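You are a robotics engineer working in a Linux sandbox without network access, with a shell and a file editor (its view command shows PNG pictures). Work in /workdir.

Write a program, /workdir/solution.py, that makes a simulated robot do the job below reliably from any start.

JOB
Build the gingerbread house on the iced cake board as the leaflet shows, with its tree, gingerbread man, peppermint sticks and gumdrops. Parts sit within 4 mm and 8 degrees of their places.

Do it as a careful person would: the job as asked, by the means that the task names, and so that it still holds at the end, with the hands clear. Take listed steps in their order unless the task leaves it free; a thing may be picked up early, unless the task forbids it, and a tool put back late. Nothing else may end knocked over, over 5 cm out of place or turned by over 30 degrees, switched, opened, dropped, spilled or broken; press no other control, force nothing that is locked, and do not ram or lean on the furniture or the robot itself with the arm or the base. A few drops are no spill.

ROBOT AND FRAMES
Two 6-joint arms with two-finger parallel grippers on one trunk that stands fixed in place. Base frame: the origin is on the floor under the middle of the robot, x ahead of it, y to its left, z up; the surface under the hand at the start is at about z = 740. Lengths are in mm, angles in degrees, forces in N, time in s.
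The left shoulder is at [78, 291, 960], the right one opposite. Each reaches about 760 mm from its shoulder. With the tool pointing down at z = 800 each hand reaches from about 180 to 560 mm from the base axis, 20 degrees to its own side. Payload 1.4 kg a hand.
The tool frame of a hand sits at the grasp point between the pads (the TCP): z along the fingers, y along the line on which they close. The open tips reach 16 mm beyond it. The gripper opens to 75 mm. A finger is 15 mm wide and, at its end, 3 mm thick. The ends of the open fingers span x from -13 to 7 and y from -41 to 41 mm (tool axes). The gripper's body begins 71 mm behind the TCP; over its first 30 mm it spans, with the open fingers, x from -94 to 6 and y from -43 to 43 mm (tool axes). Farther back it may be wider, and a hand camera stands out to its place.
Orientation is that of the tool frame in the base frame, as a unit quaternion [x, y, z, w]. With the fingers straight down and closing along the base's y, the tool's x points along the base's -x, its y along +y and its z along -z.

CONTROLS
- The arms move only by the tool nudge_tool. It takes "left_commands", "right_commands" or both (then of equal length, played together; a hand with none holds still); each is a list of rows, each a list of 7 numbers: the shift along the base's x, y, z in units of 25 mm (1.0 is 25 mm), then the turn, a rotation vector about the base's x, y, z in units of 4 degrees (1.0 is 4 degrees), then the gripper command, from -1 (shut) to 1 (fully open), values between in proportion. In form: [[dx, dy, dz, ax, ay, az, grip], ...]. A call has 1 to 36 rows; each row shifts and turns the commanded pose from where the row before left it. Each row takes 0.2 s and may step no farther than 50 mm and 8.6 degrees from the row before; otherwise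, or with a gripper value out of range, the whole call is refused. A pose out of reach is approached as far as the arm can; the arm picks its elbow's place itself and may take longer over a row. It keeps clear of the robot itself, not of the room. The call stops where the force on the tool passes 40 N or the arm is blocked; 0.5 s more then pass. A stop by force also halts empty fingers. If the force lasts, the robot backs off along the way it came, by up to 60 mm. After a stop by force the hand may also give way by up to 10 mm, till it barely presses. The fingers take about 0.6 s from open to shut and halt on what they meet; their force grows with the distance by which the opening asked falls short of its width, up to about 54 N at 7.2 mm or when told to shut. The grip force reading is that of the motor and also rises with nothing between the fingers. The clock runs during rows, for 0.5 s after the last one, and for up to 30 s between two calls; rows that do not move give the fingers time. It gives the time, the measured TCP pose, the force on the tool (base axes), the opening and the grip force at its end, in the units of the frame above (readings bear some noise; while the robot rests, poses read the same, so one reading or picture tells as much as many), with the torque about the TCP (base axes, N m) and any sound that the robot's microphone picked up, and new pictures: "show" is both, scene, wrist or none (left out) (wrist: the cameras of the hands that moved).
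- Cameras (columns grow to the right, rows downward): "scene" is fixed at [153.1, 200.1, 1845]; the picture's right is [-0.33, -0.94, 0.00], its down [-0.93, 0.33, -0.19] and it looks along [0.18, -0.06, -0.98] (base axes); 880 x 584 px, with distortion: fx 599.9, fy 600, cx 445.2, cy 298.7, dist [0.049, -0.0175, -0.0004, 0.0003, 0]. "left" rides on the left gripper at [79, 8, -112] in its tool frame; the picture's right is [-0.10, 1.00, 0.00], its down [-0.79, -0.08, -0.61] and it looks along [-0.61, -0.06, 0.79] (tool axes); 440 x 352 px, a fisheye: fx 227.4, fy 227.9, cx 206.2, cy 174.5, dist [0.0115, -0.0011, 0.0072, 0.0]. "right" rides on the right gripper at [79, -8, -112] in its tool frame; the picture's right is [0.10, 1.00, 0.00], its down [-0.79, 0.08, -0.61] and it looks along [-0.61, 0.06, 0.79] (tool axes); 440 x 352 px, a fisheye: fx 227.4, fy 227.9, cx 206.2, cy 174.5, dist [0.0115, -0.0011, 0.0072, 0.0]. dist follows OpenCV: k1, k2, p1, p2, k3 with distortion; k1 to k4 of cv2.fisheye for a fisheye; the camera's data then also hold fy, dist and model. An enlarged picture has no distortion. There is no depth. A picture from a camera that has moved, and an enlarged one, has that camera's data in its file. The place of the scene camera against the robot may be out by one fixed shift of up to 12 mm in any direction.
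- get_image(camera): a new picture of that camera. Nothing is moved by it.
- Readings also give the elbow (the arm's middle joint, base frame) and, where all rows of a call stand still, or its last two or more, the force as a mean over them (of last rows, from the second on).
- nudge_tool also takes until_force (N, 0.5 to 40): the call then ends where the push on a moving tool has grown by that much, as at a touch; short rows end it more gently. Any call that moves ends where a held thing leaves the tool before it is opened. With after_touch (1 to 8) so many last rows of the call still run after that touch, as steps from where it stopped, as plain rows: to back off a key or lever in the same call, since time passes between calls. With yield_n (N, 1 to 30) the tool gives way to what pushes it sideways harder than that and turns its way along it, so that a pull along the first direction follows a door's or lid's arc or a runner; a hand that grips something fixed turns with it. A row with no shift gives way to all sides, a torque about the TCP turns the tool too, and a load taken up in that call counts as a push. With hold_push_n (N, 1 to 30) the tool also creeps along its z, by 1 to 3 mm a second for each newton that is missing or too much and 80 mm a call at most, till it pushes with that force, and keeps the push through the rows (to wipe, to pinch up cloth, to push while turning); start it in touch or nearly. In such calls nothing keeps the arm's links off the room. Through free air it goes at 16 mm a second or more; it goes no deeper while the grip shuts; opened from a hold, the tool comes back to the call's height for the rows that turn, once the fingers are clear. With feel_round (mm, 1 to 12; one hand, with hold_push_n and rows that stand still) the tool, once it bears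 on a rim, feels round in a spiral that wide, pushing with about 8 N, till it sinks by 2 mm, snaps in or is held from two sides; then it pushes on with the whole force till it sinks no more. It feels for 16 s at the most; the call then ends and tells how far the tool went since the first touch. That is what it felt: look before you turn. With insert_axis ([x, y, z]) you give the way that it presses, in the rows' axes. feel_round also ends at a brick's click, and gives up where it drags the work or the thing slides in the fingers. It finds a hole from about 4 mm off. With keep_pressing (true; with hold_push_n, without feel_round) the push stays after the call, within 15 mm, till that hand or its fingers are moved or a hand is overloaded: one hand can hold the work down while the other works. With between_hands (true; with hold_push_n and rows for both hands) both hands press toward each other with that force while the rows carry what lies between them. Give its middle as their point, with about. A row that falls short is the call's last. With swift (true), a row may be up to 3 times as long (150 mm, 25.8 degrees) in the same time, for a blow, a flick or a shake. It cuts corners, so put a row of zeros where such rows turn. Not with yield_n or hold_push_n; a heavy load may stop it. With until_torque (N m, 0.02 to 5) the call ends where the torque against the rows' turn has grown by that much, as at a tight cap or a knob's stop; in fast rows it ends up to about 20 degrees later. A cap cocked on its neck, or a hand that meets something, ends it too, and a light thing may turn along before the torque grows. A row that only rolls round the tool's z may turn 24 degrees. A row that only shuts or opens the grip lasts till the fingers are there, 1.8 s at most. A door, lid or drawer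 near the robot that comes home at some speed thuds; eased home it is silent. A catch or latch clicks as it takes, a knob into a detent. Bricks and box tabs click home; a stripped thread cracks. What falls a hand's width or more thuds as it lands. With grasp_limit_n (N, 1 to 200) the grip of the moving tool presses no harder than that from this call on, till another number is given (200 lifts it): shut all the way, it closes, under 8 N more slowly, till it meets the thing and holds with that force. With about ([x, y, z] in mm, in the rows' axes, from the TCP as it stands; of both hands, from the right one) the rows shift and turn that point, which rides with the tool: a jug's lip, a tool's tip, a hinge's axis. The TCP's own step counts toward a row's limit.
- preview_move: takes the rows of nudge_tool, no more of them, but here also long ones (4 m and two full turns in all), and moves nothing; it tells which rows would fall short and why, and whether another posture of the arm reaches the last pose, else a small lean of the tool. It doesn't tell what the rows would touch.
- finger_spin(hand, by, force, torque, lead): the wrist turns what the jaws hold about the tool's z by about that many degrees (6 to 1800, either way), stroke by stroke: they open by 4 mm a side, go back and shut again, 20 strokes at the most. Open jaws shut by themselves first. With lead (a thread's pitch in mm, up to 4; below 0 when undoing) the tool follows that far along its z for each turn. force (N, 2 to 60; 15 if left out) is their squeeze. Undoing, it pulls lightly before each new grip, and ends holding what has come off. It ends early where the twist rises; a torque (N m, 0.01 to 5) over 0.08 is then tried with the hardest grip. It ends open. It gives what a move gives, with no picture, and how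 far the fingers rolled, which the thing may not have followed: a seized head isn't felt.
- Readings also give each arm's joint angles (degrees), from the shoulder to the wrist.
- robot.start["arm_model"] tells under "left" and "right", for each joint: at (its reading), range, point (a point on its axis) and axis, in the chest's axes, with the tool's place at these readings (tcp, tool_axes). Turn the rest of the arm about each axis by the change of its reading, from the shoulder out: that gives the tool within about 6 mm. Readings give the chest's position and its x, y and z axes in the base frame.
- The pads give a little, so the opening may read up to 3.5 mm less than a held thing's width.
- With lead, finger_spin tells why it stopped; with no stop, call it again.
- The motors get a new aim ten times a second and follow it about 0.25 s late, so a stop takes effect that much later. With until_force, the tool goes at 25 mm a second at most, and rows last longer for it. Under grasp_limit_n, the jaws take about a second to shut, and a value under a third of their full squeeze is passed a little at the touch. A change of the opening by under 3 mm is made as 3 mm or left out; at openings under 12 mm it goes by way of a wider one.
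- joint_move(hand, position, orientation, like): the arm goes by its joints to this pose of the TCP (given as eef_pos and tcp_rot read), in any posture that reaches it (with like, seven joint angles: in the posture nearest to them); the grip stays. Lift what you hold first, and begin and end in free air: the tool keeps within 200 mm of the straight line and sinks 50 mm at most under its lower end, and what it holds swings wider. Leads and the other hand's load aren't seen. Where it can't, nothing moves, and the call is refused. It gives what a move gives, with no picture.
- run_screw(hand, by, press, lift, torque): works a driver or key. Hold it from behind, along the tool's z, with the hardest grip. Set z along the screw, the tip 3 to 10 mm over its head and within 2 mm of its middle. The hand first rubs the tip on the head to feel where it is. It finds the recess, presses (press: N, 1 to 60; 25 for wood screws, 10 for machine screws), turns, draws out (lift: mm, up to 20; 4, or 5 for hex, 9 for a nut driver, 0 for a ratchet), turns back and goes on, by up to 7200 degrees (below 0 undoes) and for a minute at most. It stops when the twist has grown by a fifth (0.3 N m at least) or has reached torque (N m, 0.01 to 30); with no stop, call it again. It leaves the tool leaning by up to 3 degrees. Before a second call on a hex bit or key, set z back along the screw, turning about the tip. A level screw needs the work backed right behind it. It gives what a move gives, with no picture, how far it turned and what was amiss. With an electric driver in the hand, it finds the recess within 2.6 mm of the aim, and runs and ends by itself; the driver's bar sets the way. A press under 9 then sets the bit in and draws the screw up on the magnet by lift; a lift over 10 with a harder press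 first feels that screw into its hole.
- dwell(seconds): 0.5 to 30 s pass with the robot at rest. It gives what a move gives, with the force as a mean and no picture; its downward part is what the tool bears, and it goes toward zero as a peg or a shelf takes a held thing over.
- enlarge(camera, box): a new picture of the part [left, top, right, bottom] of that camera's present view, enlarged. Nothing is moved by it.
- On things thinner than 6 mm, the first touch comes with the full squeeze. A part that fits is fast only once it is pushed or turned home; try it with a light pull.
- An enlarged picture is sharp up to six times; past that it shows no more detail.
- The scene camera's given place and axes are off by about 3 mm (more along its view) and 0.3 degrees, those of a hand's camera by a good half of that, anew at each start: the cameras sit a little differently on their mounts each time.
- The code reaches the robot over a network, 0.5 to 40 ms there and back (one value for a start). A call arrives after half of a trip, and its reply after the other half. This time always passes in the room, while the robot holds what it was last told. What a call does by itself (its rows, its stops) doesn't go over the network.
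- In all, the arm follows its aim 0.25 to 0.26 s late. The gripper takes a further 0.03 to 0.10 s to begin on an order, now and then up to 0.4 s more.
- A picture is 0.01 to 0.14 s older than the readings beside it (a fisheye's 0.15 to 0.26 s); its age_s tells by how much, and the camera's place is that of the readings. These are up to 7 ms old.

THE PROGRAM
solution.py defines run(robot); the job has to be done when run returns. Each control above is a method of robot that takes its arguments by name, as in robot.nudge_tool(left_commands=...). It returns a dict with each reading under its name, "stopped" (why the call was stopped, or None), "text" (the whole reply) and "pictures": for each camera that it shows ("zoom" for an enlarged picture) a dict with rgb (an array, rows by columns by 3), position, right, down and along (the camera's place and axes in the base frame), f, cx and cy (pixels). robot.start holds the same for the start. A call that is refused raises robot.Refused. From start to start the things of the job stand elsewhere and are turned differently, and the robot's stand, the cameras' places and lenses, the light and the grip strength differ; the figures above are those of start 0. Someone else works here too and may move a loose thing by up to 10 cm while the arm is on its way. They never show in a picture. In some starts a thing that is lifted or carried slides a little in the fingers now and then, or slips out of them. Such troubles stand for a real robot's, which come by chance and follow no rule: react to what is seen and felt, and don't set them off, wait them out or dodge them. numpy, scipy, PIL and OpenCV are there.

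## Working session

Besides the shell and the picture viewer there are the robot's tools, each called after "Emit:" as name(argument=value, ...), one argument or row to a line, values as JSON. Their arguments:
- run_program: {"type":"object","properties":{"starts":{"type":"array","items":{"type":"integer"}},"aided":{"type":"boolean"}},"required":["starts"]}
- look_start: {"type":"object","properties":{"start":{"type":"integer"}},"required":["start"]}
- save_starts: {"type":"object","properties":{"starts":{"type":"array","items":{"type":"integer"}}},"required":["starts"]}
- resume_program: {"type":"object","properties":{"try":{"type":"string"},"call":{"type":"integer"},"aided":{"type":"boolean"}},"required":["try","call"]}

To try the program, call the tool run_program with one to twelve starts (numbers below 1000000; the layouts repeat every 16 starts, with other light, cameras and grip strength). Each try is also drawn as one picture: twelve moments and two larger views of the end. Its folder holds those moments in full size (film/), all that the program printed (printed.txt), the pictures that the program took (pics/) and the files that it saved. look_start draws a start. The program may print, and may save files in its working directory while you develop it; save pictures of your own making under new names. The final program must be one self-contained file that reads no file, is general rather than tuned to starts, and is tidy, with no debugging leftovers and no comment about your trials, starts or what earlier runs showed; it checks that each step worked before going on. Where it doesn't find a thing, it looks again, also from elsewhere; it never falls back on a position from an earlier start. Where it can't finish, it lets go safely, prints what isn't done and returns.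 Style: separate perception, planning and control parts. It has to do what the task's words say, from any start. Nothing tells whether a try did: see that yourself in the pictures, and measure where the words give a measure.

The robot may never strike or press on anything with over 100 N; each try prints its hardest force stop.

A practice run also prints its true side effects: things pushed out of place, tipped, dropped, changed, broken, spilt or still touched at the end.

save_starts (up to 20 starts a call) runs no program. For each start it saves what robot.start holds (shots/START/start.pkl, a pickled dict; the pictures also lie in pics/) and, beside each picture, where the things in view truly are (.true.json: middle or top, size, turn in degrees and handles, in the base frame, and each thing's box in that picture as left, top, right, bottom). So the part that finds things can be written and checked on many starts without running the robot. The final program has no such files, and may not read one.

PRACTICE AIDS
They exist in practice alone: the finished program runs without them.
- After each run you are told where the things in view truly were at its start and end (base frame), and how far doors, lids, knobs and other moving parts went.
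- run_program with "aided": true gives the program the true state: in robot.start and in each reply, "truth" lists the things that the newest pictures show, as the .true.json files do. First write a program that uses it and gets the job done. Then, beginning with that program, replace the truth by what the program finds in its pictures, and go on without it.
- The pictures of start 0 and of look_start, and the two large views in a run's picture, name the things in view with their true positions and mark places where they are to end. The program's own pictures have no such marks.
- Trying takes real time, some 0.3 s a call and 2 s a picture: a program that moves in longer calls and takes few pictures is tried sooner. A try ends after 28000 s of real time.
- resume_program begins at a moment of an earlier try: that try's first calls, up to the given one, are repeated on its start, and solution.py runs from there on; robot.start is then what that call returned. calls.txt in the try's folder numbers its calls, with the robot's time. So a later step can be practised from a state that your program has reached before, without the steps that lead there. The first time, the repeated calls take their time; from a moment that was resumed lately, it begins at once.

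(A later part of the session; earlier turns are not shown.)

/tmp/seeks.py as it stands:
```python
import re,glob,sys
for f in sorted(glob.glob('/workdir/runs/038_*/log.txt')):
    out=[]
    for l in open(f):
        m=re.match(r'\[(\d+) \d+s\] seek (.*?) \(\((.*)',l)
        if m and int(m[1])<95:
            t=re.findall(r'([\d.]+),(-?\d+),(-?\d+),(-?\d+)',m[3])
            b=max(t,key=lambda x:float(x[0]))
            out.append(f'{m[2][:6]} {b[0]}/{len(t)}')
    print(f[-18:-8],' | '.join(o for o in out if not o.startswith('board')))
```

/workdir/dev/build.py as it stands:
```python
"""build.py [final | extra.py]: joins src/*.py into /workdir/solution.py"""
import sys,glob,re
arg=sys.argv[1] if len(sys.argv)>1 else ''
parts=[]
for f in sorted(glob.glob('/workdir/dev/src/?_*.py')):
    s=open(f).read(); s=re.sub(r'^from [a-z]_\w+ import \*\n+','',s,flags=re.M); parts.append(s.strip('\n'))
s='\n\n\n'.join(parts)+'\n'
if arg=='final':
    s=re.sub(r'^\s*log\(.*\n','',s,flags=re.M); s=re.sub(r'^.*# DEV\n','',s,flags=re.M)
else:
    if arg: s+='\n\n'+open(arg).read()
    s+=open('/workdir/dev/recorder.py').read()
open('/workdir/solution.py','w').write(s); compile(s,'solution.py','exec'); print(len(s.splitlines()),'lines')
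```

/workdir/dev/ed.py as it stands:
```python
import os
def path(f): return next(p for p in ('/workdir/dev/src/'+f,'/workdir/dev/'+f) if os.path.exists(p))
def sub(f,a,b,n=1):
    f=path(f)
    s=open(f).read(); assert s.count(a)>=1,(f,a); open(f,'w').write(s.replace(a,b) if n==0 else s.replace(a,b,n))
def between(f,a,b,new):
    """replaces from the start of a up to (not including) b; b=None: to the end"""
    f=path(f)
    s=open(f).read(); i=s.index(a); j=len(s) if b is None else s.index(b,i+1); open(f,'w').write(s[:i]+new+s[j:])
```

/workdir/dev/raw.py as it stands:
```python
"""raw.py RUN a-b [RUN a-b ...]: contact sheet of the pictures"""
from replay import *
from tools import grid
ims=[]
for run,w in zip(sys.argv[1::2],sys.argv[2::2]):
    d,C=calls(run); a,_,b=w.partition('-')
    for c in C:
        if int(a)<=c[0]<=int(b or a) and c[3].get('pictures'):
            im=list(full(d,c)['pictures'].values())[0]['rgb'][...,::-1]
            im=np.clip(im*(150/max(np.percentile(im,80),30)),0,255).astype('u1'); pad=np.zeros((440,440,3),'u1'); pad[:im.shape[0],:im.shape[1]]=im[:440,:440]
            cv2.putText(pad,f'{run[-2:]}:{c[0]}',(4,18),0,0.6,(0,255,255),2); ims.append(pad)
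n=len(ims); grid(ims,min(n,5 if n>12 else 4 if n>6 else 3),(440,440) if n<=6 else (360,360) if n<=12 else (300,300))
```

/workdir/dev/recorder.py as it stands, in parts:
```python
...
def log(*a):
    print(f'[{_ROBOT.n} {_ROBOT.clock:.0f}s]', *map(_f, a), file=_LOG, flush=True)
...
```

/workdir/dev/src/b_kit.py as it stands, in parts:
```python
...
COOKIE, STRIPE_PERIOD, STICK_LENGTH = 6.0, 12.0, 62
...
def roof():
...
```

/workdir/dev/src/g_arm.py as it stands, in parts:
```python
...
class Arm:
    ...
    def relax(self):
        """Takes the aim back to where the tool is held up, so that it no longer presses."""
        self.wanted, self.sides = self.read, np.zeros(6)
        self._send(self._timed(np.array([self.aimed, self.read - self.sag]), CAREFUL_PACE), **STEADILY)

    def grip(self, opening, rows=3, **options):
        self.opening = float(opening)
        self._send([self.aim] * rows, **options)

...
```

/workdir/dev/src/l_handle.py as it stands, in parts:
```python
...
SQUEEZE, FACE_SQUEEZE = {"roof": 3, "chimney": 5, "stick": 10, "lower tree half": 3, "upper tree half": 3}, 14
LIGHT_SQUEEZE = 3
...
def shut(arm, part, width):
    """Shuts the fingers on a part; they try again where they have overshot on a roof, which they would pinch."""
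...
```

View /tmp/v.png

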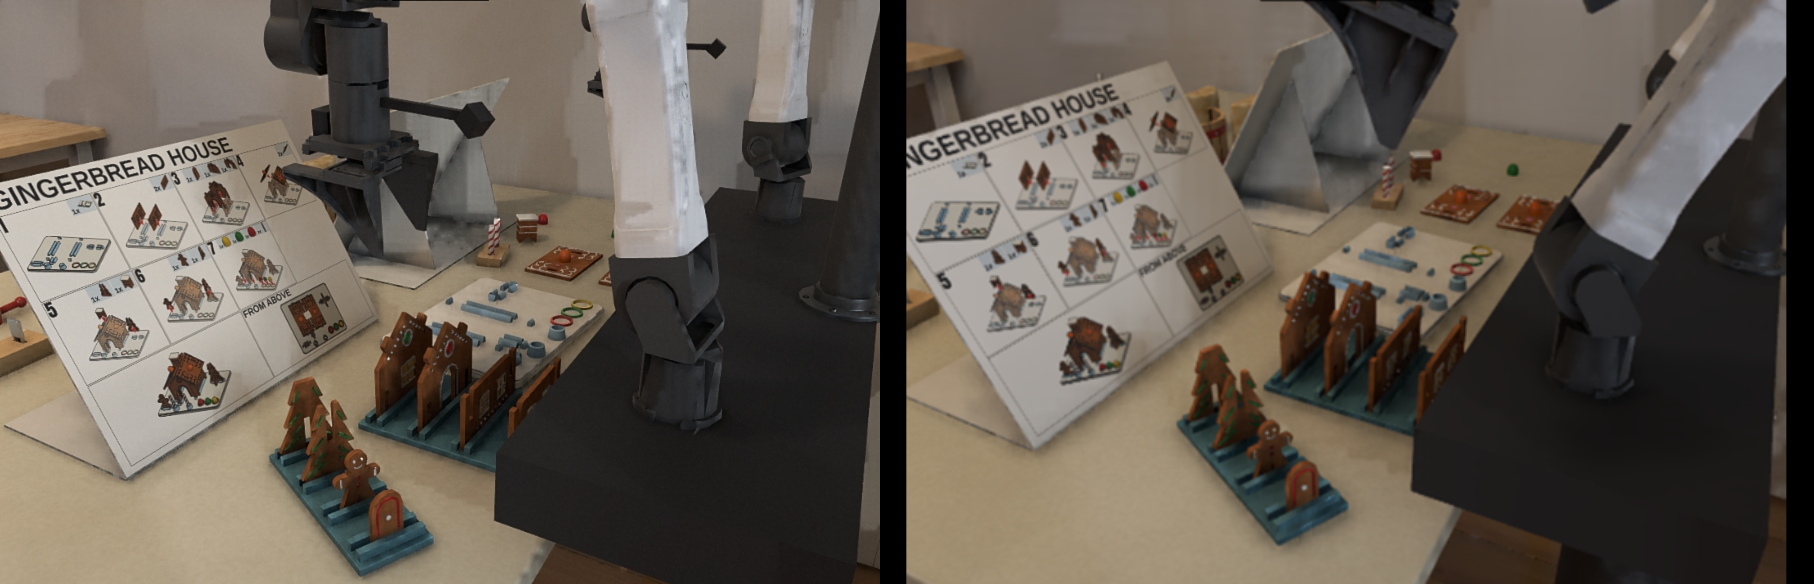

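```bash
cd /workdir/dev; cat > e1.py <<'E'
from ed import *
between('l_handle.py','def shut(arm','def take_hold','''def shut(arm, part, width):
    """Shuts the fingers on a part; they try again where they rub on the table, or have overshot and would pinch a roof."""
    limit = FACE_SQUEEZE if width == COOKIE else SQUEEZE.get(part.name, LIGHT_SQUEEZE)
    for tries_left in (2, 1, 0):
        arm.grip(0, grasp_limit_n=limit)
        log("  gripped", arm.gap, arm.squeeze)
        if arm.gap > width + 2:
            arm.relax()
        elif part.name == "roof" and arm.squeeze > 2 * limit and tries_left:
            arm.grip(width + 6, 1)
        else:
            return


''')
E
./py e1.py; rm e1.py; ./py lint.py; (./py survey_test.py 16 17 18 19 20 21 > /tmp/o1 2>&1 & ./py survey_test.py 22 23 26 27 29 31 > /tmp/o2 2>&1; wait); cat /tmp/o1 /tmp/o2; cat plan2.py | head -30
```

```text
undefined []
unused []
long lines 
16 boar:0/0(0.00) wide:4/0(0.92) narr:6/0(0.91) roof:7/0(0.97) roof:6/0(0.95) chim:7/2(0.90) stic:9/1(0.98) red :5/0(1.00) gree:6/0(1.00) yell@544,-291 16s
17 boar:0/0(0.00) wide:4/1(0.91) narr:5/1(0.92) roof:8/1(0.98) roof:8/0(0.96) chim:8/10(0.96)!! stic:9/1(0.96) red :9/0(1.00) gree:8/0(1.00) yell@274,-343 14s
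18 boar:0/0(0.00) wide:4/0(0.95) narr:4/0(0.92) roof:7/0(0.96) roof:5/0(0.93) chim:9/6(0.92) stic:6/1(0.94) red :8/0(1.00) gree:9/0(0.93) yell@519,-170 14s
19 boar:0/0(0.00) wide:6/0(0.95) narr:10/0(0.89) roof:4/1(0.97) roof:5/0(0.86) chim:4/1(0.90) stic:5/0(0.92) red :5/0(1.00) gree:4/0(1.00) yell@447,-383 14s
20 boar:0/0(0.00) wide:109/180(0.57)!! narr:239/4(0.36)!! roof:7/0(0.98) roof:7/0(0.97) chim:6/0(0.80) stic:7/1(0.93) red :5/0(1.00) gree:7/0(1.00) yell@186,-123 19s
21 boar:0/0(0.00) wide:3/0(0.94) narr:5/0(0.92) roof:11/0(0.97) roof:8/0(0.97) chim:8/3(0.86) stic:2/0(0.83) red :12/0(1.00)!! gree:11/0(1.00) yell@208,632 19s
22 boar:0/0(0.00) wide:4/0(0.93) narr:6/0(0.81) roof:9/1(0.92) roof:8/1(0.69) chim:1032/56(0.00)!! stic:5/0(0.92) red :3/0(1.00) gree:477/0(0.00)!! yell@536,632 17s
23 boar:0/0(0.00) wide:4/0(0.90) narr:6/0(0.88) roof:5/0(0.98) roof:3/0(0.87) chim:6/5(0.97) stic:1/1(0.96) red :5/0(1.00) gree:7/0(1.00) yell@520,-374 14s
26 boar:0/0(0.00) wide:5/0(0.93) narr:5/0(0.92) roof:11/0(0.96) roof:7/0(0.94) chim:5/9(0.85)!! stic:7/0(0.91) red :4/0(1.00) gree:5/0(1.00) yell@272,-9 15s
27 boar:0/0(0.00) wide:3/0(0.95) narr:3/1(0.93) roof:5/0(0.97) roof:7/0(0.86) chim:8/2(0.90) stic:4/0(0.97) red :6/0(1.00) gree:9/0(1.00) yell@360,-481 15s
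29 boar:0/0(0.00) wide:5/0(0.94) narr:7/0(0.89) roof:9/0(0.97) roof:7/1(0.92) chim:14/3(0.89)!! stic:7/0(0.94) red :10/0(1.00) gree:7/0(0.68) yell@558,-361 19s
31 boar:0/0(0.00) wide:1/1(0.93) narr:2/1(0.92) roof:10/1(0.90) roof:5/0(0.84) chim:5/5(0.81) stic:7/1(0.90) red :5/0(1.00) gree:1/0(1.00) yell@359,-366 17s
from plan_test import *
for s in map(int,sys.argv[1:]):
    S=truth_scene(s); t0=time.time(); r=whole(S); print(s,f'{time.time()-t0:.0f}s',S.board.local[:2,3].round(),round(yaw_of(S.board.local)),r[2],flush=True)
```

```bash
cd /workdir/dev; cat py; mv src src_new; cp -r bak/src_ctx14 src; ./py survey_test.py 20 22; rm -r src; mv src_new src; (./py plan2.py 0 1 2 3 5 6 7 > /tmp/o1 2>&1 & ./py plan2.py 8 9 10 11 12 13 14 15 > /tmp/o2 2>&1; wait); cat /tmp/o1 /tmp/o2 | cut -c1-250
```

```text
#!/bin/bash
PYTHONPATH=/workdir/dev:/workdir/dev/src:$PYTHONPATH OMP_NUM_THREADS=1 OPENBLAS_NUM_THREADS=1 exec python "$@"
20 boar:0/0(0.00) wide:109/180(0.57)!! narr:233/178(0.40)!! roof:7/0(0.98) roof:7/0(0.97) chim:6/0(0.80) stic:7/1(0.93) red :5/0(1.00) gree:7/0(1.00) yell@186,-123 20s
22 boar:0/0(0.00) wide:4/0(0.93) narr:6/0(0.81) roof:9/1(0.92) roof:8/1(0.69) chim:1032/56(0.00)!! stic:5/0(0.92) red :3/0(1.00) gree:508/0(0.06)!! yell@536,632 18s
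0 20s [421.  13.] 173 wal:l1.3/25 wal:l0.2/5 doo:l3.9/30 win:l1.2/25 doo:l0.5/15 roo:r0.3/0 roo:l8.4/55 low:l0.3/5 chi:r2.5/50 man:l0.7/20 upp:l1.6/0/l3 yel:r2.2/0 gre:r2.2/0 red:r2.4/0 sti:r1.0/25 sti:r2.4/40
1 17s [377.  40.] -180 wal:l0.6/10 wal:l0.5/0 doo:l4.2/30 win:l0.6/15 doo:l0.2/5 roo:r0.3/0 roo:l3.1/50 low:l0.2/5 chi:r2.6/50 man:l0.2/5 upp:l0.8/0 yel:r2.2/0 gre:r2.1/0 red:r3.9/20 sti:r1.8/40 sti:r2.2/45
2 19s [460.  23.] 4 wal:l0.2/0 wal:l0.3/10 doo:l3.0/5 win:l0.6/5/l3 doo:l0.6/15 roo:l3.2/45 roo:r0.4/0 low:l0.8/20 chi:r0.7/25 man:l0.5/20 upp:l3.2/40 yel:r4.9/35 gre:r3.2/20 red:r3.8/35 sti:r0.8/25 sti:r1.4/40
3 11s [440.  10.] 19 wal:l0.2/0 wal:l0.3/10 doo:l3.2/5 win:l0.2/5 doo:l0.7/20 roo:l2.0/35 roo:r0.4/0 low:l0.6/15 chi:r0.4/15 man:l0.7/20 upp:l3.2/40 yel:r4.6/30 gre:r3.2/20 red:r2.8/10 sti:r1.3/20 sti:r1.1/20
5 23s [357.  11.] -95 wal:l0.3/5 wal:l1.7/0 doo:l2.8/0 win:l0.3/10 doo:l0.1/0 roo:r0.3/0 roo:l2.0/35 low:l0.6/15 chi:r1.6/40 man:l0.7/20 upp:l2.8/40 yel:r2.0/0 gre:r1.9/0 red:r4.3/30 sti:r0.5/10 sti:r0.3/0
6 21s [571.  59.] -87 wal:l1.8/35 wal:l1.0/25 doo:l3.3/5 win:NONE doo:l2.0/25 roo:r1.3/30 roo:l0.9/20 low:l5.2/50E chi:r3.5/60 man:l0.7/20 upp:l5.6/30ER yel:r2.4/0 gre:r2.8/15 red:r4.0/25 sti:r1.3/35 sti:r1.7/40
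7 26s [498.  -6.] -86 wal:l1.2/30 wal:l0.5/15 doo:l2.9/5 win:l4.8/30 doo:l0.8/20 roo:r0.5/10 roo:l3.1/45 low:l5.0/50E chi:r2.5/50 man:l0.5/20 upp:l5.5/50/l6 yel:r2.0/0 gre:r4.3/40 red:r4.6/45 sti:r0.4/15 sti:r0.4/15
8 24s [475.  57.] -83 wal:l0.7/15 wal:l0.4/5 doo:l2.7/0 win:l1.9/30 doo:l0.3/10 roo:r0.6/10 roo:l1.7/30 low:l1.9/30 chi:r2.9/55 man:l0.5/20 upp:l3.0/40 yel:r2.0/0 gre:r5.0/45 red:r4.1/5 sti:r0.3/0 sti:r0.5/20
9 11s [415. -12.] -3 wal:l0.2/5 wal:l0.3/5 doo:l2.9/5 win:l0.1/5 doo:l0.4/15 roo:r2.6/45 roo:r0.4/0 low:l0.6/20 chi:r0.4/15 man:l0.6/20 upp:l2.8/40 yel:r2.6/0 gre:r2.1/0 red:r1.9/0 sti:r1.0/20 sti:r1.2/25
10 15s [420. 118.] 89 wal:l0.2/5 wal:l0.4/0 doo:l4.0/30 win:l0.1/0 doo:l0.2/5 roo:l1.3/25 roo:r0.4/0 low:l0.2/5 chi:r2.2/45 man:l0.8/20 upp:l0.9/0 yel:l6.0/50 gre:l1.9/0 red:l2.0/0 sti:r2.5/45 sti:l1.9/45
11 32s [431.  10.] 92 wal:l0.6/15 wal:l0.2/5 doo:l4.1/30 win:l0.3/10 doo:l0.9/25 roo:l2.1/40 roo:r0.5/10 low:l0.2/5 chi:r0.3/10 man:l5.1/35 upp:l1.1/0 yel:l6.0/50 gre:r4.9/30 red:r5.6/45R sti:r2.5/25 sti:r1.2/25
12 22s [509. -12.] -88 wal:l1.5/30 wal:l0.7/20 doo:l2.9/5 win:l5.8/35 doo:l1.1/25 roo:r0.6/10 roo:l2.2/40 low:l5.4/50E chi:r1.5/35 man:l0.6/20 upp:l6.0/50/l3 yel:r2.0/0 gre:r1.9/0 red:r4.0/5 sti:r1.5/40 sti:r1.1/35
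13 16s [425.  20.] 8 wal:l0.2/5 wal:l0.2/5 doo:l2.9/0 win:l0.2/0 doo:l0.4/10 roo:l2.9/50 roo:r0.4/0 low:l0.5/15 chi:r0.5/15 man:l0.6/20 upp:l3.1/40 yel:r4.4/25 gre:r3.6/5 red:r2.2/0 sti:r1.1/15 sti:r0.8/15
14 15s [479.  54.] -98 wal:l0.7/15 wal:l0.5/10 doo:l2.7/0 win:l4.1/50 doo:l0.3/5 roo:r0.5/5 roo:l2.3/40 low:l3.4/35 chi:r2.0/45 man:l0.3/5 upp:l2.8/40 yel:r2.0/0 gre:r1.9/0 red:r2.0/0 sti:r1.1/35 sti:r1.5/40
15 39s [464. -17.] -94 wal:l0.8/25 wal:l0.3/15 doo:l2.7/0 win:l4.5/35/l6 doo:l0.8/20 roo:r0.3/5 roo:r5.6/0R low:l4.4/40E chi:r1.1/30 man:l0.7/20 upp:l4.1/40 yel:r2.0/0 gre:r1.8/0 red:r3.9/5 sti:r1.0/30 sti:r1.5/40
```

```bash
cd /workdir/dev; ./py build.py
```

```text
2745 lines
```

Emit:
run_program(
  starts=[64,65,68,69,70,72,75,76,78,79],
  aided=true,
)

```text
start 64: the program ran to its end; ended at 1290 s after 727 calls; force stops 0; side effects: none; picture: runs/048_start64/film.png
truly, at the start (base frame, mm): iced cake board middle [421.0, 13.0, 752.0], turned 173.0 degrees; gingerbread wall middle [360.0, 250.0, 779.0], turned -95.0 degrees; doorway gable middle [463.0, 241.0, 801.0], turned -95.0 degrees; tree half middle [487.0, 419.0, 789.0], turned -97.0 degrees; gingerbread roof middle [351.0, -426.0, 752.0], turned -160.0 degrees; gingerbread wall middle [411.0, 246.0, 779.0], turned -95.0 degrees; window gable middle [515.0, 237.0, 801.0], turned -95.0 degrees; tree half middle [539.0, 412.0, 789.0], turned -97.0 degrees; gingerbread roof middle [395.0, -206.0, 752.0], turned 1.0 degrees; gingerbread door cookie middle [384.0, 432.0, 773.0], turned -97.0 degrees; gingerbread man middle [436.0, 426.0, 778.0], turned -97.0 degrees; gingerbread chimney middle [479.0, -453.0, 763.0], turned -34.0 degrees; peppermint stick middle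 [478.0, -202.0, 775.0], turned -91.0 degrees; peppermint stick middle [478.0, -242.0, 775.0], turned -91.0 degrees; red gumdrop middle [288.0, -185.0, 750.0], turned -28.0 degrees; green gumdrop middle [467.0, -304.0, 750.0], turned -119.0 degrees
truly, at the end (base frame, mm): iced cake board middle [346.0, 37.0, 752.0], turned 178.0 degrees; gingerbread wall middle [417.0, 14.0, 781.0], turned -91.0 degrees; doorway gable middle [376.0, 62.0, 803.0], turned 1.0 degrees; tree half middle [494.0, 523.0, 762.0], turned 84.0 degrees; gingerbread roof middle [295.0, 9.0, 798.0], turned -1.0 degrees; gingerbread wall middle [331.0, 15.0, 781.0], turned -92.0 degrees; window gable middle [373.0, -34.0, 803.0], turned -1.0 degrees; tree half middle [534.0, 412.0, 789.0], turned -97.0 degrees; gingerbread roof middle [430.0, 17.0, 835.0], turned 19.0 degrees; gingerbread door cookie middle [397.0, 85.0, 775.0], turned -92.0 degrees; gingerbread man middle [430.0, 425.0, 778.0], turned -97.0 degrees; gingerbread chimney middle [479.0, -453.0, 763.0], turned -34.0 degrees; peppermint stick middle [478.0, -202.0, 775.0], turned -91.0 degrees; peppermint stick middle [478.0, -242.0, 775.0], turned -91.0 degrees; red gumdrop middle [288.0, -185.0, 750.0], turned -28.0 degrees; green gumdrop middle [467.0, -304.0, 750.0], turned -119.0 degrees
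Giving up a step: the board is not to be found
Giving up a step: the chimney is out of reach
Giving up a step: the man is out of reach
Giving up a step: the yellow gumdrop is out of reach
Giving up a step: the green gumdrop is out of reach
Giving up a step: the red gumdrop is out of reach
Giving up a step: the stick is out of reach
Not done: lower tree half, chimney, man, upper tree half, yellow gumdrop, green gumdrop, red gumdrop, stick, stick

start 65: the program ran to its end; ended at 1523 s after 1176 calls; force stops 0; side effects: none; picture: runs/048_start65/film.png
truly, at the start (base frame, mm): iced cake board middle [377.0, 40.0, 752.0], turned -180.0 degrees; gingerbread wall middle [242.0, 285.0, 779.0], turned -100.0 degrees; doorway gable middle [345.0, 267.0, 801.0], turned -100.0 degrees; tree half middle [346.0, 465.0, 789.0], turned -98.0 degrees; gingerbread roof middle [294.0, -177.0, 752.0], turned -2.0 degrees; gingerbread wall middle [294.0, 276.0, 779.0], turned -100.0 degrees; window gable middle [396.0, 258.0, 801.0], turned -100.0 degrees; tree half middle [398.0, 458.0, 789.0], turned -98.0 degrees; gingerbread roof middle [415.0, -214.0, 752.0], turned -8.0 degrees; gingerbread door cookie middle [243.0, 479.0, 773.0], turned -98.0 degrees; gingerbread man middle [295.0, 472.0, 778.0], turned -98.0 degrees; gingerbread chimney middle [509.0, -389.0, 763.0], turned -37.0 degrees; peppermint stick middle [516.0, -195.0, 775.0], turned -92.0 degrees; peppermint stick middle [515.0, -235.0, 775.0], turned -92.0 degrees; red gumdrop middle [506.0, -110.0, 750.0], turned 9.0 degrees; green gumdrop middle [360.0, -387.0, 750.0], turned -98.0 degrees
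truly, at the end (base frame, mm): iced cake board middle [377.0, 40.0, 752.0], turned -180.0 degrees; gingerbread wall middle [363.0, 19.0, 781.0], turned 91.0 degrees; doorway gable middle [404.0, 68.0, 803.0], turned -180.0 degrees; tree half middle [286.0, -2.0, 791.0], turned -179.0 degrees; gingerbread roof middle [447.0, 19.0, 839.0], turned 1.0 degrees; gingerbread wall middle [448.0, 19.0, 781.0], turned 90.0 degrees; window gable middle [406.0, -28.0, 803.0], turned -179.0 degrees; tree half middle [287.0, -3.0, 791.0], turned 92.0 degrees; gingerbread roof middle [362.0, 18.0, 839.0], turned 1.0 degrees; gingerbread door cookie middle [425.0, 90.0, 775.0], turned -90.0 degrees; gingerbread man middle [477.0, 114.0, 780.0], turned -179.0 degrees; gingerbread chimney middle [405.0, 20.0, 877.0], turned 1.0 degrees; peppermint stick middle [374.0, 130.0, 781.0], turned -82.0 degrees; peppermint stick middle [432.0, 130.0, 781.0], turned -80.0 degrees; red gumdrop middle [328.0, 115.0, 759.0], turned -8.0 degrees; green gumdrop middle [296.0, 115.0, 759.0], turned 44.0 degrees
The house is built.

start 68: the program ran to its end; ended at 1670 s after 1174 calls; force stops 0; side effects: ginger tree1 broken; picture: runs/048_start68/film.png
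truly, at the start (base frame, mm): iced cake board middle [311.0, 23.0, 752.0], turned -1.0 degrees; gingerbread wall middle [186.0, 248.0, 779.0], turned -89.0 degrees; doorway gable middle [290.0, 249.0, 801.0], turned -89.0 degrees; tree half middle [400.0, 388.0, 789.0], turned -93.0 degrees; gingerbread roof middle [213.0, -225.0, 752.0], turned -7.0 degrees; gingerbread wall middle [238.0, 248.0, 779.0], turned -89.0 degrees; window gable middle [342.0, 250.0, 801.0], turned -89.0 degrees; tree half middle [452.0, 386.0, 789.0], turned -93.0 degrees; gingerbread roof middle [302.0, -438.0, 752.0], turned -22.0 degrees; gingerbread door cookie middle [296.0, 394.0, 773.0], turned -93.0 degrees; gingerbread man middle [348.0, 391.0, 778.0], turned -93.0 degrees; gingerbread chimney middle [410.0, -316.0, 763.0], turned -163.0 degrees; peppermint stick middle [414.0, -139.0, 775.0], turned -124.0 degrees; peppermint stick middle [392.0, -173.0, 775.0], turned -124.0 degrees; red gumdrop middle [404.0, -257.0, 750.0], turned 30.0 degrees; green gumdrop middle [333.0, -306.0, 750.0], turned 132.0 degrees
truly, at the end (base frame, mm): iced cake board middle [297.0, 50.0, 752.0], turned 6.0 degrees; gingerbread wall middle [311.0, 73.0, 781.0], turned 96.0 degrees; doorway gable middle [274.0, 21.0, 803.0], turned 6.0 degrees; tree half middle [383.0, 101.0, 791.0], turned -173.0 degrees; gingerbread roof middle [227.0, 63.0, 839.0], turned 6.0 degrees; gingerbread wall middle [225.0, 63.0, 781.0], turned -84.0 degrees; window gable middle [264.0, 117.0, 803.0], turned 7.0 degrees; tree half middle [383.0, 100.0, 791.0], turned 97.0 degrees; gingerbread roof middle [311.0, 74.0, 839.0], turned 6.0 degrees; gingerbread door cookie middle [254.0, -4.0, 775.0], turned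 -83.0 degrees; gingerbread man middle [207.0, -36.0, 780.0], turned -173.0 degrees; gingerbread chimney middle [269.0, 72.0, 877.0], turned 6.0 degrees; peppermint stick middle [309.0, -38.0, 781.0], turned 126.0 degrees; peppermint stick middle [252.0, -45.0, 781.0], turned 167.0 degrees; red gumdrop middle [352.0, -19.0, 759.0], turned 77.0 degrees; green gumdrop middle [387.0, -13.0, 759.0], turned 118.0 degrees
The house is built.

start 69: the program ran to its end; ended at 1527 s after 1117 calls; force stops 0; side effects: none; picture: runs/048_start69/film.png
truly, at the start (base frame, mm): iced cake board middle [357.0, 11.0, 752.0], turned -95.0 degrees; gingerbread wall middle [207.0, 240.0, 779.0], turned -90.0 degrees; doorway gable middle [311.0, 240.0, 801.0], turned -90.0 degrees; tree half middle [347.0, 400.0, 789.0], turned -117.0 degrees; gingerbread roof middle [244.0, -274.0, 752.0], turned -1.0 degrees; gingerbread wall middle [259.0, 240.0, 779.0], turned -90.0 degrees; window gable middle [363.0, 240.0, 801.0], turned -90.0 degrees; tree half middle [393.0, 376.0, 789.0], turned -117.0 degrees; gingerbread roof middle [363.0, -267.0, 752.0], turned -4.0 degrees; gingerbread door cookie middle [255.0, 448.0, 773.0], turned -117.0 degrees; gingerbread man middle [301.0, 424.0, 778.0], turned -117.0 degrees; gingerbread chimney middle [466.0, -346.0, 763.0], turned 35.0 degrees; peppermint stick middle [473.0, -213.0, 775.0], turned -77.0 degrees; peppermint stick middle [482.0, -252.0, 775.0], turned -77.0 degrees; red gumdrop middle [478.0, -455.0, 750.0], turned 166.0 degrees; green gumdrop middle [329.0, -444.0, 750.0], turned 172.0 degrees
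truly, at the end (base frame, mm): iced cake board middle [356.0, 10.0, 752.0], turned -95.0 degrees; gingerbread wall middle [377.0, -8.0, 781.0], turned -5.0 degrees; doorway gable middle [334.0, 38.0, 803.0], turned -95.0 degrees; tree half middle [391.0, -84.0, 791.0], turned 85.0 degrees; gingerbread roof middle [386.0, 76.0, 839.0], turned 85.0 degrees; gingerbread wall middle [384.0, 78.0, 781.0], turned -5.0 degrees; window gable middle [429.0, 30.0, 803.0], turned -95.0 degrees; tree half middle [391.0, -86.0, 791.0], turned 176.0 degrees; gingerbread roof middle [378.0, -8.0, 839.0], turned -95.0 degrees; gingerbread door cookie middle [311.0, 64.0, 775.0], turned 175.0 degrees; gingerbread man middle [290.0, 115.0, 780.0], turned 86.0 degrees; gingerbread chimney middle [382.0, 34.0, 877.0], turned 85.0 degrees; peppermint stick middle [272.0, 74.0, 781.0], turned -55.0 degrees; peppermint stick middle [267.0, 16.0, 781.0], turned -75.0 degrees; red gumdrop middle [279.0, -31.0, 759.0], turned 29.0 degrees; green gumdrop middle [276.0, -65.0, 759.0], turned -22.0 degrees
The house is built.

start 70: the program ran to its end; ended at 2160 s after 1700 calls; force stops 0; side effects: none; picture: runs/048_start70/film.png
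truly, at the start (base frame, mm): iced cake board middle [571.0, 59.0, 752.0], turned -87.0 degrees; gingerbread wall middle [401.0, 287.0, 779.0], turned -90.0 degrees; doorway gable middle [505.0, 288.0, 801.0], turned -90.0 degrees; tree half middle [546.0, 461.0, 789.0], turned -73.0 degrees; gingerbread roof middle [395.0, -83.0, 752.0], turned 177.0 degrees; gingerbread wall middle [453.0, 287.0, 779.0], turned -90.0 degrees; window gable middle [557.0, 288.0, 801.0], turned -90.0 degrees; tree half middle [595.0, 477.0, 789.0], turned -73.0 degrees; gingerbread roof middle [477.0, -259.0, 752.0], turned -47.0 degrees; gingerbread door cookie middle [446.0, 431.0, 773.0], turned -73.0 degrees; gingerbread man middle [496.0, 446.0, 778.0], turned -73.0 degrees; gingerbread chimney middle [555.0, -414.0, 763.0], turned -123.0 degrees; peppermint stick middle [675.0, -221.0, 775.0], turned -118.0 degrees; peppermint stick middle [656.0, -256.0, 775.0], turned -118.0 degrees; red gumdrop middle [616.0, -139.0, 750.0], turned -78.0 degrees; green gumdrop middle [356.0, -283.0, 750.0], turned 82.0 degrees
truly, at the end (base frame, mm): iced cake board middle [538.0, 31.0, 752.0], turned -87.0 degrees; gingerbread wall middle [557.0, 101.0, 781.0], turned 3.0 degrees; doorway gable middle [511.0, 55.0, 803.0], turned -87.0 degrees; tree half middle [585.0, -58.0, 791.0], turned -87.0 degrees; gingerbread roof middle [559.0, 99.0, 839.0], turned -87.0 degrees; gingerbread wall middle [562.0, 15.0, 781.0], turned 3.0 degrees; window gable middle [607.0, 60.0, 803.0], turned -87.0 degrees; tree half middle [586.0, -57.0, 791.0], turned -179.0 degrees; gingerbread roof middle [564.0, 15.0, 839.0], turned -87.0 degrees; gingerbread door cookie middle [487.0, 77.0, 775.0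], turned -177.0 degrees; gingerbread man middle [458.0, 126.0, 780.0], turned 94.0 degrees; gingerbread chimney middle [559.0, 57.0, 877.0], turned -87.0 degrees; peppermint stick middle [446.0, 82.0, 781.0], turned -87.0 degrees; peppermint stick middle [449.0, 24.0, 781.0], turned -107.0 degrees; red gumdrop middle [468.0, -20.0, 759.0], turned -8.0 degrees; green gumdrop middle [468.0, -55.0, 759.0], turned -165.0 degrees
The house is built.

start 72: the program ran to its end; ended at 1622 s after 1260 calls; force stops 0; side effects: none; picture: runs/048_start72/film.png
truly, at the start (base frame, mm): iced cake board middle [475.0, 57.0, 752.0], turned -83.0 degrees; gingerbread wall middle [289.0, 300.0, 779.0], turned -88.0 degrees; doorway gable middle [393.0, 304.0, 801.0], turned -88.0 degrees; tree half middle [453.0, 462.0, 789.0], turned -81.0 degrees; gingerbread roof middle [334.0, -385.0, 752.0], turned -74.0 degrees; gingerbread wall middle [341.0, 302.0, 779.0], turned -88.0 degrees; window gable middle [445.0, 306.0, 801.0], turned -88.0 degrees; tree half middle [504.0, 470.0, 789.0], turned -81.0 degrees; gingerbread roof middle [361.0, -184.0, 752.0], turned -25.0 degrees; gingerbread door cookie middle [350.0, 445.0, 773.0], turned -81.0 degrees; gingerbread man middle [402.0, 453.0, 778.0], turned -81.0 degrees; gingerbread chimney middle [494.0, -429.0, 763.0], turned 134.0 degrees; peppermint stick middle [487.0, -195.0, 775.0], turned -98.0 degrees; peppermint stick middle [482.0, -235.0, 775.0], turned -98.0 degrees; red gumdrop middle [470.0, -301.0, 750.0], turned 57.0 degrees; green gumdrop middle [553.0, -253.0, 750.0], turned -32.0 degrees
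truly, at the end (base frame, mm): iced cake board middle [475.0, 56.0, 752.0], turned -83.0 degrees; gingerbread wall middle [489.0, 128.0, 781.0], turned 7.0 degrees; doorway gable middle [446.0, 79.0, 803.0], turned -83.0 degrees; tree half middle [528.0, -29.0, 791.0], turned 97.0 degrees; gingerbread roof middle [500.0, 42.0, 839.0], turned -83.0 degrees; gingerbread wall middle [499.0, 43.0, 781.0], turned 7.0 degrees; window gable middle [541.0, 90.0, 803.0], turned -84.0 degrees; tree half middle [529.0, -30.0, 791.0], turned -170.0 degrees; gingerbread roof middle [490.0, 126.0, 839.0], turned 97.0 degrees; gingerbread door cookie middle [420.0, 100.0, 775.0], turned -173.0 degrees; gingerbread man middle [391.0, 147.0, 780.0], turned 98.0 degrees; gingerbread chimney middle [494.0, 84.0, 877.0], turned 97.0 degrees; peppermint stick middle [380.0, 102.0, 781.0], turned -44.0 degrees; peppermint stick middle [387.0, 44.0, 781.0], turned -43.0 degrees; red gumdrop middle [408.0, 1.0, 759.0], turned -106.0 degrees; green gumdrop middle [411.0, -32.0, 759.0], turned -126.0 degrees
The house is built.

start 75: the program ran to its end; ended at 1465 s after 1129 calls; force stops 0; side effects: none; picture: runs/048_start75/film.png
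truly, at the start (base frame, mm): iced cake board middle [431.0, 10.0, 752.0], turned 92.0 degrees; gingerbread wall middle [338.0, 239.0, 779.0], turned -87.0 degrees; doorway gable middle [442.0, 246.0, 801.0], turned -87.0 degrees; tree half middle [469.0, 410.0, 789.0], turned -93.0 degrees; gingerbread roof middle [316.0, -257.0, 752.0], turned 171.0 degrees; gingerbread wall middle [390.0, 242.0, 779.0], turned -87.0 degrees; window gable middle [494.0, 249.0, 801.0], turned -87.0 degrees; tree half middle [521.0, 407.0, 789.0], turned -93.0 degrees; gingerbread roof middle [496.0, -501.0, 752.0], turned 23.0 degrees; gingerbread door cookie middle [366.0, 416.0, 773.0], turned -93.0 degrees; gingerbread man middle [417.0, 413.0, 778.0], turned -93.0 degrees; gingerbread chimney middle [391.0, -372.0, 763.0], turned 47.0 degrees; peppermint stick middle [437.0, -261.0, 775.0], turned -79.0 degrees; peppermint stick middle [445.0, -300.0, 775.0], turned -79.0 degrees; red gumdrop middle [548.0, -323.0, 750.0], turned 134.0 degrees; green gumdrop middle [263.0, -438.0, 750.0], turned -33.0 degrees
truly, at the end (base frame, mm): iced cake board middle [400.0, 8.0, 752.0], turned 94.0 degrees; gingerbread wall middle [377.0, 21.0, 781.0], turned 4.0 degrees; doorway gable middle [428.0, -17.0, 803.0], turned -86.0 degrees; tree half middle [352.0, 95.0, 791.0], turned 94.0 degrees; gingerbread roof middle [382.0, -62.0, 839.0], turned 94.0 degrees; gingerbread wall middle [383.0, -64.0, 781.0], turned 4.0 degrees; window gable middle [333.0, -23.0, 803.0], turned -86.0 degrees; tree half middle [353.0, 95.0, 791.0], turned -176.0 degrees; gingerbread roof middle [379.0, 22.0, 839.0], turned 94.0 degrees; gingerbread door cookie middle [452.0, -45.0, 775.0], turned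 -176.0 degrees; gingerbread man middle [480.0, -88.0, 780.0], turned 95.0 degrees; gingerbread chimney middle [391.0, -372.0, 763.0], turned 47.0 degrees; peppermint stick middle [489.0, 15.0, 781.0], turned -87.0 degrees; peppermint stick middle [493.0, -42.0, 781.0], turned 56.0 degrees; red gumdrop middle [472.0, 61.0, 759.0], turned -176.0 degrees; green gumdrop middle [469.0, 95.0, 759.0], turned 96.0 degrees
Giving up a step: the door is out of reach
Giving up a step: the chimney is not to be found
Not done: door, chimney

start 76: the program ran to its end; ended at 2683 s after 2341 calls; force stops 2, the hardest at 54 N; side effects: none; picture: runs/048_start76/film.png
truly, at the start (base frame, mm): iced cake board middle [509.0, -12.0, 752.0], turned -88.0 degrees; gingerbread wall middle [369.0, 243.0, 779.0], turned -96.0 degrees; doorway gable middle [473.0, 231.0, 801.0], turned -96.0 degrees; tree half middle [481.0, 415.0, 789.0], turned -78.0 degrees; gingerbread roof middle [362.0, -255.0, 752.0], turned 10.0 degrees; gingerbread wall middle [421.0, 237.0, 779.0], turned -96.0 degrees; window gable middle [524.0, 226.0, 801.0], turned -96.0 degrees; tree half middle [532.0, 426.0, 789.0], turned -78.0 degrees; gingerbread roof middle [521.0, -241.0, 752.0], turned 0.0 degrees; gingerbread door cookie middle [379.0, 394.0, 773.0], turned -78.0 degrees; gingerbread man middle [430.0, 405.0, 778.0], turned -78.0 degrees; gingerbread chimney middle [570.0, -416.0, 763.0], turned 87.0 degrees; peppermint stick middle [616.0, -217.0, 775.0], turned -71.0 degrees; peppermint stick middle [629.0, -255.0, 775.0], turned -71.0 degrees; red gumdrop middle [390.0, -381.0, 750.0], turned -85.0 degrees; green gumdrop middle [467.0, -387.0, 750.0],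 turned 79.0 degrees
truly, at the end (base frame, mm): iced cake board middle [483.0, -12.0, 752.0], turned -89.0 degrees; gingerbread wall middle [505.0, 58.0, 781.0], turned 1.0 degrees; doorway gable middle [458.0, 14.0, 803.0], turned -89.0 degrees; tree half middle [481.0, 415.0, 789.0], turned -78.0 degrees; gingerbread roof middle [312.0, -204.0, 752.0], turned 0.0 degrees; gingerbread wall middle [506.0, -27.0, 781.0], turned 1.0 degrees; window gable middle [553.0, 16.0, 803.0], turned -89.0 degrees; tree half middle [532.0, 426.0, 789.0], turned -78.0 degrees; gingerbread roof middle [507.0, -27.0, 839.0], turned -89.0 degrees; gingerbread door cookie middle [434.0, 37.0, 775.0], turned -179.0 degrees; gingerbread man middle [430.0, 405.0, 778.0], turned -78.0 degrees; gingerbread chimney middle [570.0, -416.0, 763.0], turned 87.0 degrees; peppermint stick middle [631.0, -213.0, 775.0], turned -77.0 degrees; peppermint stick middle [676.0, -215.0, 748.0], turned -122.0 degrees; red gumdrop middle [387.0, -383.0, 750.0], turned -84.0 degrees; green gumdrop middle [470.0, -386.0, 750.0], turned 77.0 degrees
Giving up a step: the roof does not stay in its place
Giving up a step: the lower tree half does not stay in its place
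Giving up a step: the man does not stay in its place
Giving up a step: the yellow gumdrop does not stay in its place
Giving up a step: the green gumdrop does not stay in its place
Giving up a step: the red gumdrop does not stay in its place
Giving up a step: the stick does not stay in its place
Not done: roof, lower tree half, chimney, man, upper tree half, yellow gumdrop, green gumdrop, red gumdrop, stick, stick

start 78: the program ran to its end; ended at 1722 s after 1334 calls; force stops 0; side effects: none; picture: runs/048_start78/film.png
truly, at the start (base frame, mm): iced cake board middle [479.0, 54.0, 752.0], turned -98.0 degrees; gingerbread wall middle [307.0, 290.0, 779.0], turned -90.0 degrees; doorway gable middle [411.0, 290.0, 801.0], turned -90.0 degrees; tree half middle [437.0, 478.0, 789.0], turned -88.0 degrees; gingerbread roof middle [326.0, -285.0, 752.0], turned -7.0 degrees; gingerbread wall middle [359.0, 290.0, 779.0], turned -90.0 degrees; window gable middle [463.0, 290.0, 801.0], turned -90.0 degrees; tree half middle [489.0, 480.0, 789.0], turned -88.0 degrees; gingerbread roof middle [468.0, -183.0, 752.0], turned 6.0 degrees; gingerbread door cookie middle [333.0, 475.0, 773.0], turned -88.0 degrees; gingerbread man middle [385.0, 476.0, 778.0], turned -88.0 degrees; gingerbread chimney middle [429.0, -335.0, 763.0], turned 54.0 degrees; peppermint stick middle [580.0, -168.0, 775.0], turned -105.0 degrees; peppermint stick middle [570.0, -207.0, 775.0], turned -105.0 degrees; red gumdrop middle [374.0, -151.0, 750.0], turned 134.0 degrees; green gumdrop middle [303.0, -167.0, 750.0], turned 35.0 degrees
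truly, at the end (base frame, mm): iced cake board middle [479.0, 54.0, 752.0], turned -98.0 degrees; gingerbread wall middle [511.0, 121.0, 781.0], turned -7.0 degrees; doorway gable middle [458.0, 83.0, 803.0], turned 82.0 degrees; tree half middle [509.0, -42.0, 791.0], turned 82.0 degrees; gingerbread roof middle [501.0, 36.0, 839.0], turned -97.0 degrees; gingerbread wall middle [500.0, 35.0, 781.0], turned 173.0 degrees; window gable middle [553.0, 72.0, 803.0], turned -98.0 degrees; tree half middle [510.0, -43.0, 791.0], turned 174.0 degrees; gingerbread roof middle [513.0, 119.0, 839.0], turned 83.0 degrees; gingerbread door cookie middle [437.0, 109.0, 775.0], turned 173.0 degrees; gingerbread man middle [420.0, 162.0, 780.0], turned -97.0 degrees; gingerbread chimney middle [506.0, 77.0, 877.0], turned 83.0 degrees; peppermint stick middle [398.0, 121.0, 781.0], turned -16.0 degrees; peppermint stick middle [391.0, 64.0, 781.0], turned -78.0 degrees; red gumdrop middle [401.0, 15.0, 759.0], turned -123.0 degrees; green gumdrop middle [395.0, -17.0, 759.0], turned 141.0 degrees
The house is built.

start 79: the program ran to its end; ended at 1576 s after 1277 calls; force stops 0; side effects: none; picture: runs/048_start79/film.png
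truly, at the start (base frame, mm): iced cake board middle [464.0, -17.0, 752.0], turned -94.0 degrees; gingerbread wall middle [438.0, 242.0, 779.0], turned -87.0 degrees; doorway gable middle [542.0, 248.0, 801.0], turned -87.0 degrees; tree half middle [444.0, 434.0, 789.0], turned -72.0 degrees; gingerbread roof middle [453.0, -483.0, 752.0], turned 66.0 degrees; gingerbread wall middle [490.0, 245.0, 779.0], turned -87.0 degrees; window gable middle [594.0, 251.0, 801.0], turned -87.0 degrees; tree half middle [493.0, 450.0, 789.0], turned -72.0 degrees; gingerbread roof middle [498.0, -240.0, 752.0], turned 0.0 degrees; gingerbread door cookie middle [345.0, 401.0, 773.0], turned -72.0 degrees; gingerbread man middle [394.0, 418.0, 778.0], turned -72.0 degrees; gingerbread chimney middle [409.0, -281.0, 763.0], turned -67.0 degrees; peppermint stick middle [606.0, -270.0, 775.0], turned -114.0 degrees; peppermint stick middle [590.0, -307.0, 775.0], turned -114.0 degrees; red gumdrop middle [477.0, -386.0, 750.0], turned -98.0 degrees; green gumdrop middle [303.0, -68.0, 750.0], turned 175.0 degrees
truly, at the end (base frame, mm): iced cake board middle [465.0, -17.0, 752.0], turned -94.0 degrees; gingerbread wall middle [492.0, 53.0, 781.0], turned -3.0 degrees; doorway gable middle [442.0, 14.0, 803.0], turned -93.0 degrees; tree half middle [502.0, -110.0, 791.0], turned -93.0 degrees; gingerbread roof middle [493.0, 53.0, 839.0], turned 86.0 degrees; gingerbread wall middle [486.0, -33.0, 781.0], turned -3.0 degrees; window gable middle [537.0, 8.0, 803.0], turned -93.0 degrees; tree half middle [502.0, -110.0, 791.0], turned 177.0 degrees; gingerbread roof middle [489.0, -31.0, 839.0], turned -94.0 degrees; gingerbread door cookie middle [419.0, 36.0, 775.0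], turned 177.0 degrees; gingerbread man middle [397.0, 88.0, 780.0], turned 87.0 degrees; gingerbread chimney middle [491.0, 11.0, 877.0], turned -94.0 degrees; peppermint stick middle [379.0, 45.0, 781.0], turned -113.0 degrees; peppermint stick middle [376.0, -13.0, 781.0], turned -114.0 degrees; red gumdrop middle [389.0, -60.0, 759.0], turned -52.0 degrees; green gumdrop middle [386.0, -93.0, 759.0], turned -78.0 degrees
The house is built.
```

```bash
cd /workdir/dev; for s in 64 65 68 69 70 72 75 76 78 79; do echo "== $s"; grep -E "TROUBLE|INTERRUPTED|GIVEN|RESYNC|REFUSED|Traceback" /workdir/runs/048_start$s/log.txt | sed -E 's/; the commanded pose.*//; s/ [0-9]+s\]/]/' | cut -c1-150 | head -14; done
```

```text
== 64
[92] INTERRUPTED left stopped in row 16 (left hand): the held thing left the tool
[92] TROUBLE Stopped stopped in row 16 (left hand): the held thing left the tool
[597] INTERRUPTED left None (left hand out of reach, approached as far as the arm can: row 20 (row 20: the arm would meet the other arm; short by 7.0 
[598] INTERRUPTED left None (left hand out of reach, approached as far as the arm can: row 1 (row 1: the arm would meet the other arm; short by 8.0 mm
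[598] TROUBLE Trouble there is no way for the left arm
[652] RESYNC left [0.2 -0.0 -0.0 1.8 -3.4 -1.1]
[655] TROUBLE Lost lost sight of the board
[656] RESYNC left [2.3 2.4 -3.7 1.0 3.7 2.6]
[700] RESYNC right [0.1 -2.3 4.3 -2.5 -0.7 -0.6]
[719] GIVEN UP the board is not to be found
[720] GIVEN UP the chimney is out of reach
[721] GIVEN UP the man is out of reach
[722] GIVEN UP the yellow gumdrop is out of reach
[723] GIVEN UP the green gumdrop is out of reach
== 65
[889] TROUBLE Lost lost sight of the yellow gumdrop
== 68
[73] INTERRUPTED right None (right hand out of reach, approached as far as the arm can: row 4 (row 4: the arm would meet the robot's body; short by 12
[74] RESYNC right [-2.2 -0.4 1.1 -0.1 -2.5 -3.7]
[92] INTERRUPTED left stopped in row 16 (left hand): the held thing left the tool
[92] TROUBLE Stopped stopped in row 16 (left hand): the held thing left the tool
[117] TROUBLE Lost lost sight of the board
[695] RESYNC left [2.0 -0.5 0.5 0.5 1.3 0.5]
[881] TROUBLE Lost lost sight of the yellow gumdrop
== 69
== 70
[92] INTERRUPTED left stopped in row 13 (left hand): the held thing left the tool
[92] TROUBLE Stopped stopped in row 13 (left hand): the held thing left the tool
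[108] INTERRUPTED left stopped in row 20 (left hand): the held thing left the tool
[108] TROUBLE Stopped stopped in row 20 (left hand): the held thing left the tool
[123] INTERRUPTED left stopped in row 18 (left hand): the held thing left the tool
[123] TROUBLE Stopped stopped in row 18 (left hand): the held thing left the tool
[124] INTERRUPTED left stopped in row 2 (left hand): the held thing left the tool
[157] TROUBLE Lost lost sight of the board
[449] RESYNC left [0.3 -1.7 4.3 -2.6 -0.0 0.3]
[988] TROUBLE Trouble a roof does not go over the gables' tabs
[1055] RESYNC right [0.1 -2.5 4.9 -2.9 -0.6 -0.8]
== 72
[1025] TROUBLE Lost lost sight of the green gumdrop
== 75
[287] TROUBLE Trouble the door is off its place
[290] GIVEN UP the door is out of reach
[639] TROUBLE Lost lost sight of the chimney
[675] GIVEN UP the chimney is not to be found
[695] RESYNC right [-2.0 -0.3 0.6 -0.3 -1.0 -2.2]
[849] RESYNC left [1.7 -0.8 0.9 -0.3 0.2 0.8]
== 76
[696] INTERRUPTED left None (left hand out of reach, approached as far as the arm can: row 1 (row 1: the arm would meet the robot's body; short by 2.0
[698] TROUBLE FellShort the left arm does not reach
[706] RESYNC left [-0.2 -4.5 -1.2 7.4 0.4 0.1]
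[709] RESYNC left [0.3 -4.3 -0.7 12.9 0.6 1.5]
[712] RESYNC left [0.4 -4.9 0.2 14.2 2.8 0.1]
[715] INTERRUPTED left stopped in row 4 (left hand): the force on the tool passed its limit at 51 N (the readings are from after the stop)
[723] INTERRUPTED left stopped in row 4 (left hand): the force on the tool passed its limit at 54 N (the readings are from after the stop)
[724] INTERRUPTED left None (left hand out of reach, approached as far as the arm can: row 1 (row 1: joint 4 at its end (1 is at the shoulder); short 
[725] INTERRUPTED left None (left hand out of reach, approached as far as the arm can: row 1 (row 1: joint 4 at its end (1 is at the shoulder); short 
[727] INTERRUPTED left None (left hand out of reach, approached as far as the arm can: row 1 (row 1: joint 4 at its end (1 is at the shoulder); short 
[728] INTERRUPTED left None (left hand out of reach, approached as far as the arm can: row 1 (row 1: joint 4 at its end (1 is at the shoulder); short 
[729] INTERRUPTED left None (left hand out of reach, approached as far as the arm can: row 1 (row 1: joint 4 at its end (1 is at the shoulder); short 
[730] INTERRUPTED left None (left hand out of reach, approached as far as the arm can: row 1 (row 1: joint 4 at its end (1 is at the shoulder); short 
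[734] INTERRUPTED left None (left hand out of reach, approached as far as the arm can: row 1 (row 1: joint 4 at its end (1 is at the shoulder); short 
== 78
[280] RESYNC left [-0.1 -2.0 4.1 -3.4 0.0 -0.2]
[611] RESYNC left [0.5 -2.1 4.5 -3.0 0.8 1.0]
[829] TROUBLE Trouble the chimney is off its place
[1202] TROUBLE Lost lost sight of the stick holder
[1209] TROUBLE Lost lost sight of the stick holder
[1216] TROUBLE Lost lost sight of the stick holder
== 79
```

```bash
cd /workdir/dev; cat ev.py; ./py ev.py 048 2>&1 | cut -c1-250 | tail -24
```

```text
import sys
sys.path.insert(0,'/workdir/dev')
from replay import calls
import numpy as np
def ev(run,a,b,key=None):
    d,C=calls(run)
    for n,name,args,r in C:
        if a<=n<=b and name in('nudge_tool','dwell'):
            h='left' if 'left_commands' in args else 'right'
            t=r.get('truth') or []; t=t['things'] if isinstance(t,dict) else t
            print(n,h,len(args.get(h+'_commands',[])),'t',r['clock'],np.round(r[h+'_eef_pos']),'gap',r[h+'_finger_gap'],'F',r[h+'_finger_force'],r['stopped'] and r['stopped'][:60],[l for l in r['text'].split('\n') if 'sound' in l or 'heard' in l or 'thud' in l])
        elif a<=n<=b and key:
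            t=r.get('truth') or []; t=t['things'] if isinstance(t,dict) else t
            print(n,[(x['centre'],x['yaw'],x['tilt']) for x in t if key in x['name']])
if __name__=='__main__':
    ev(sys.argv[1],int(sys.argv[2]),int(sys.argv[3]),sys.argv[4] if len(sys.argv)>4 else None)
Traceback (most recent call last):
  File "/workdir/dev/ev.py", line 16, in <module>
    ev(sys.argv[1],int(sys.argv[2]),int(sys.argv[3]),sys.argv[4] if len(sys.argv)>4 else None)
                       ~~~~~~~~^^^
IndexError: list index out of range
```

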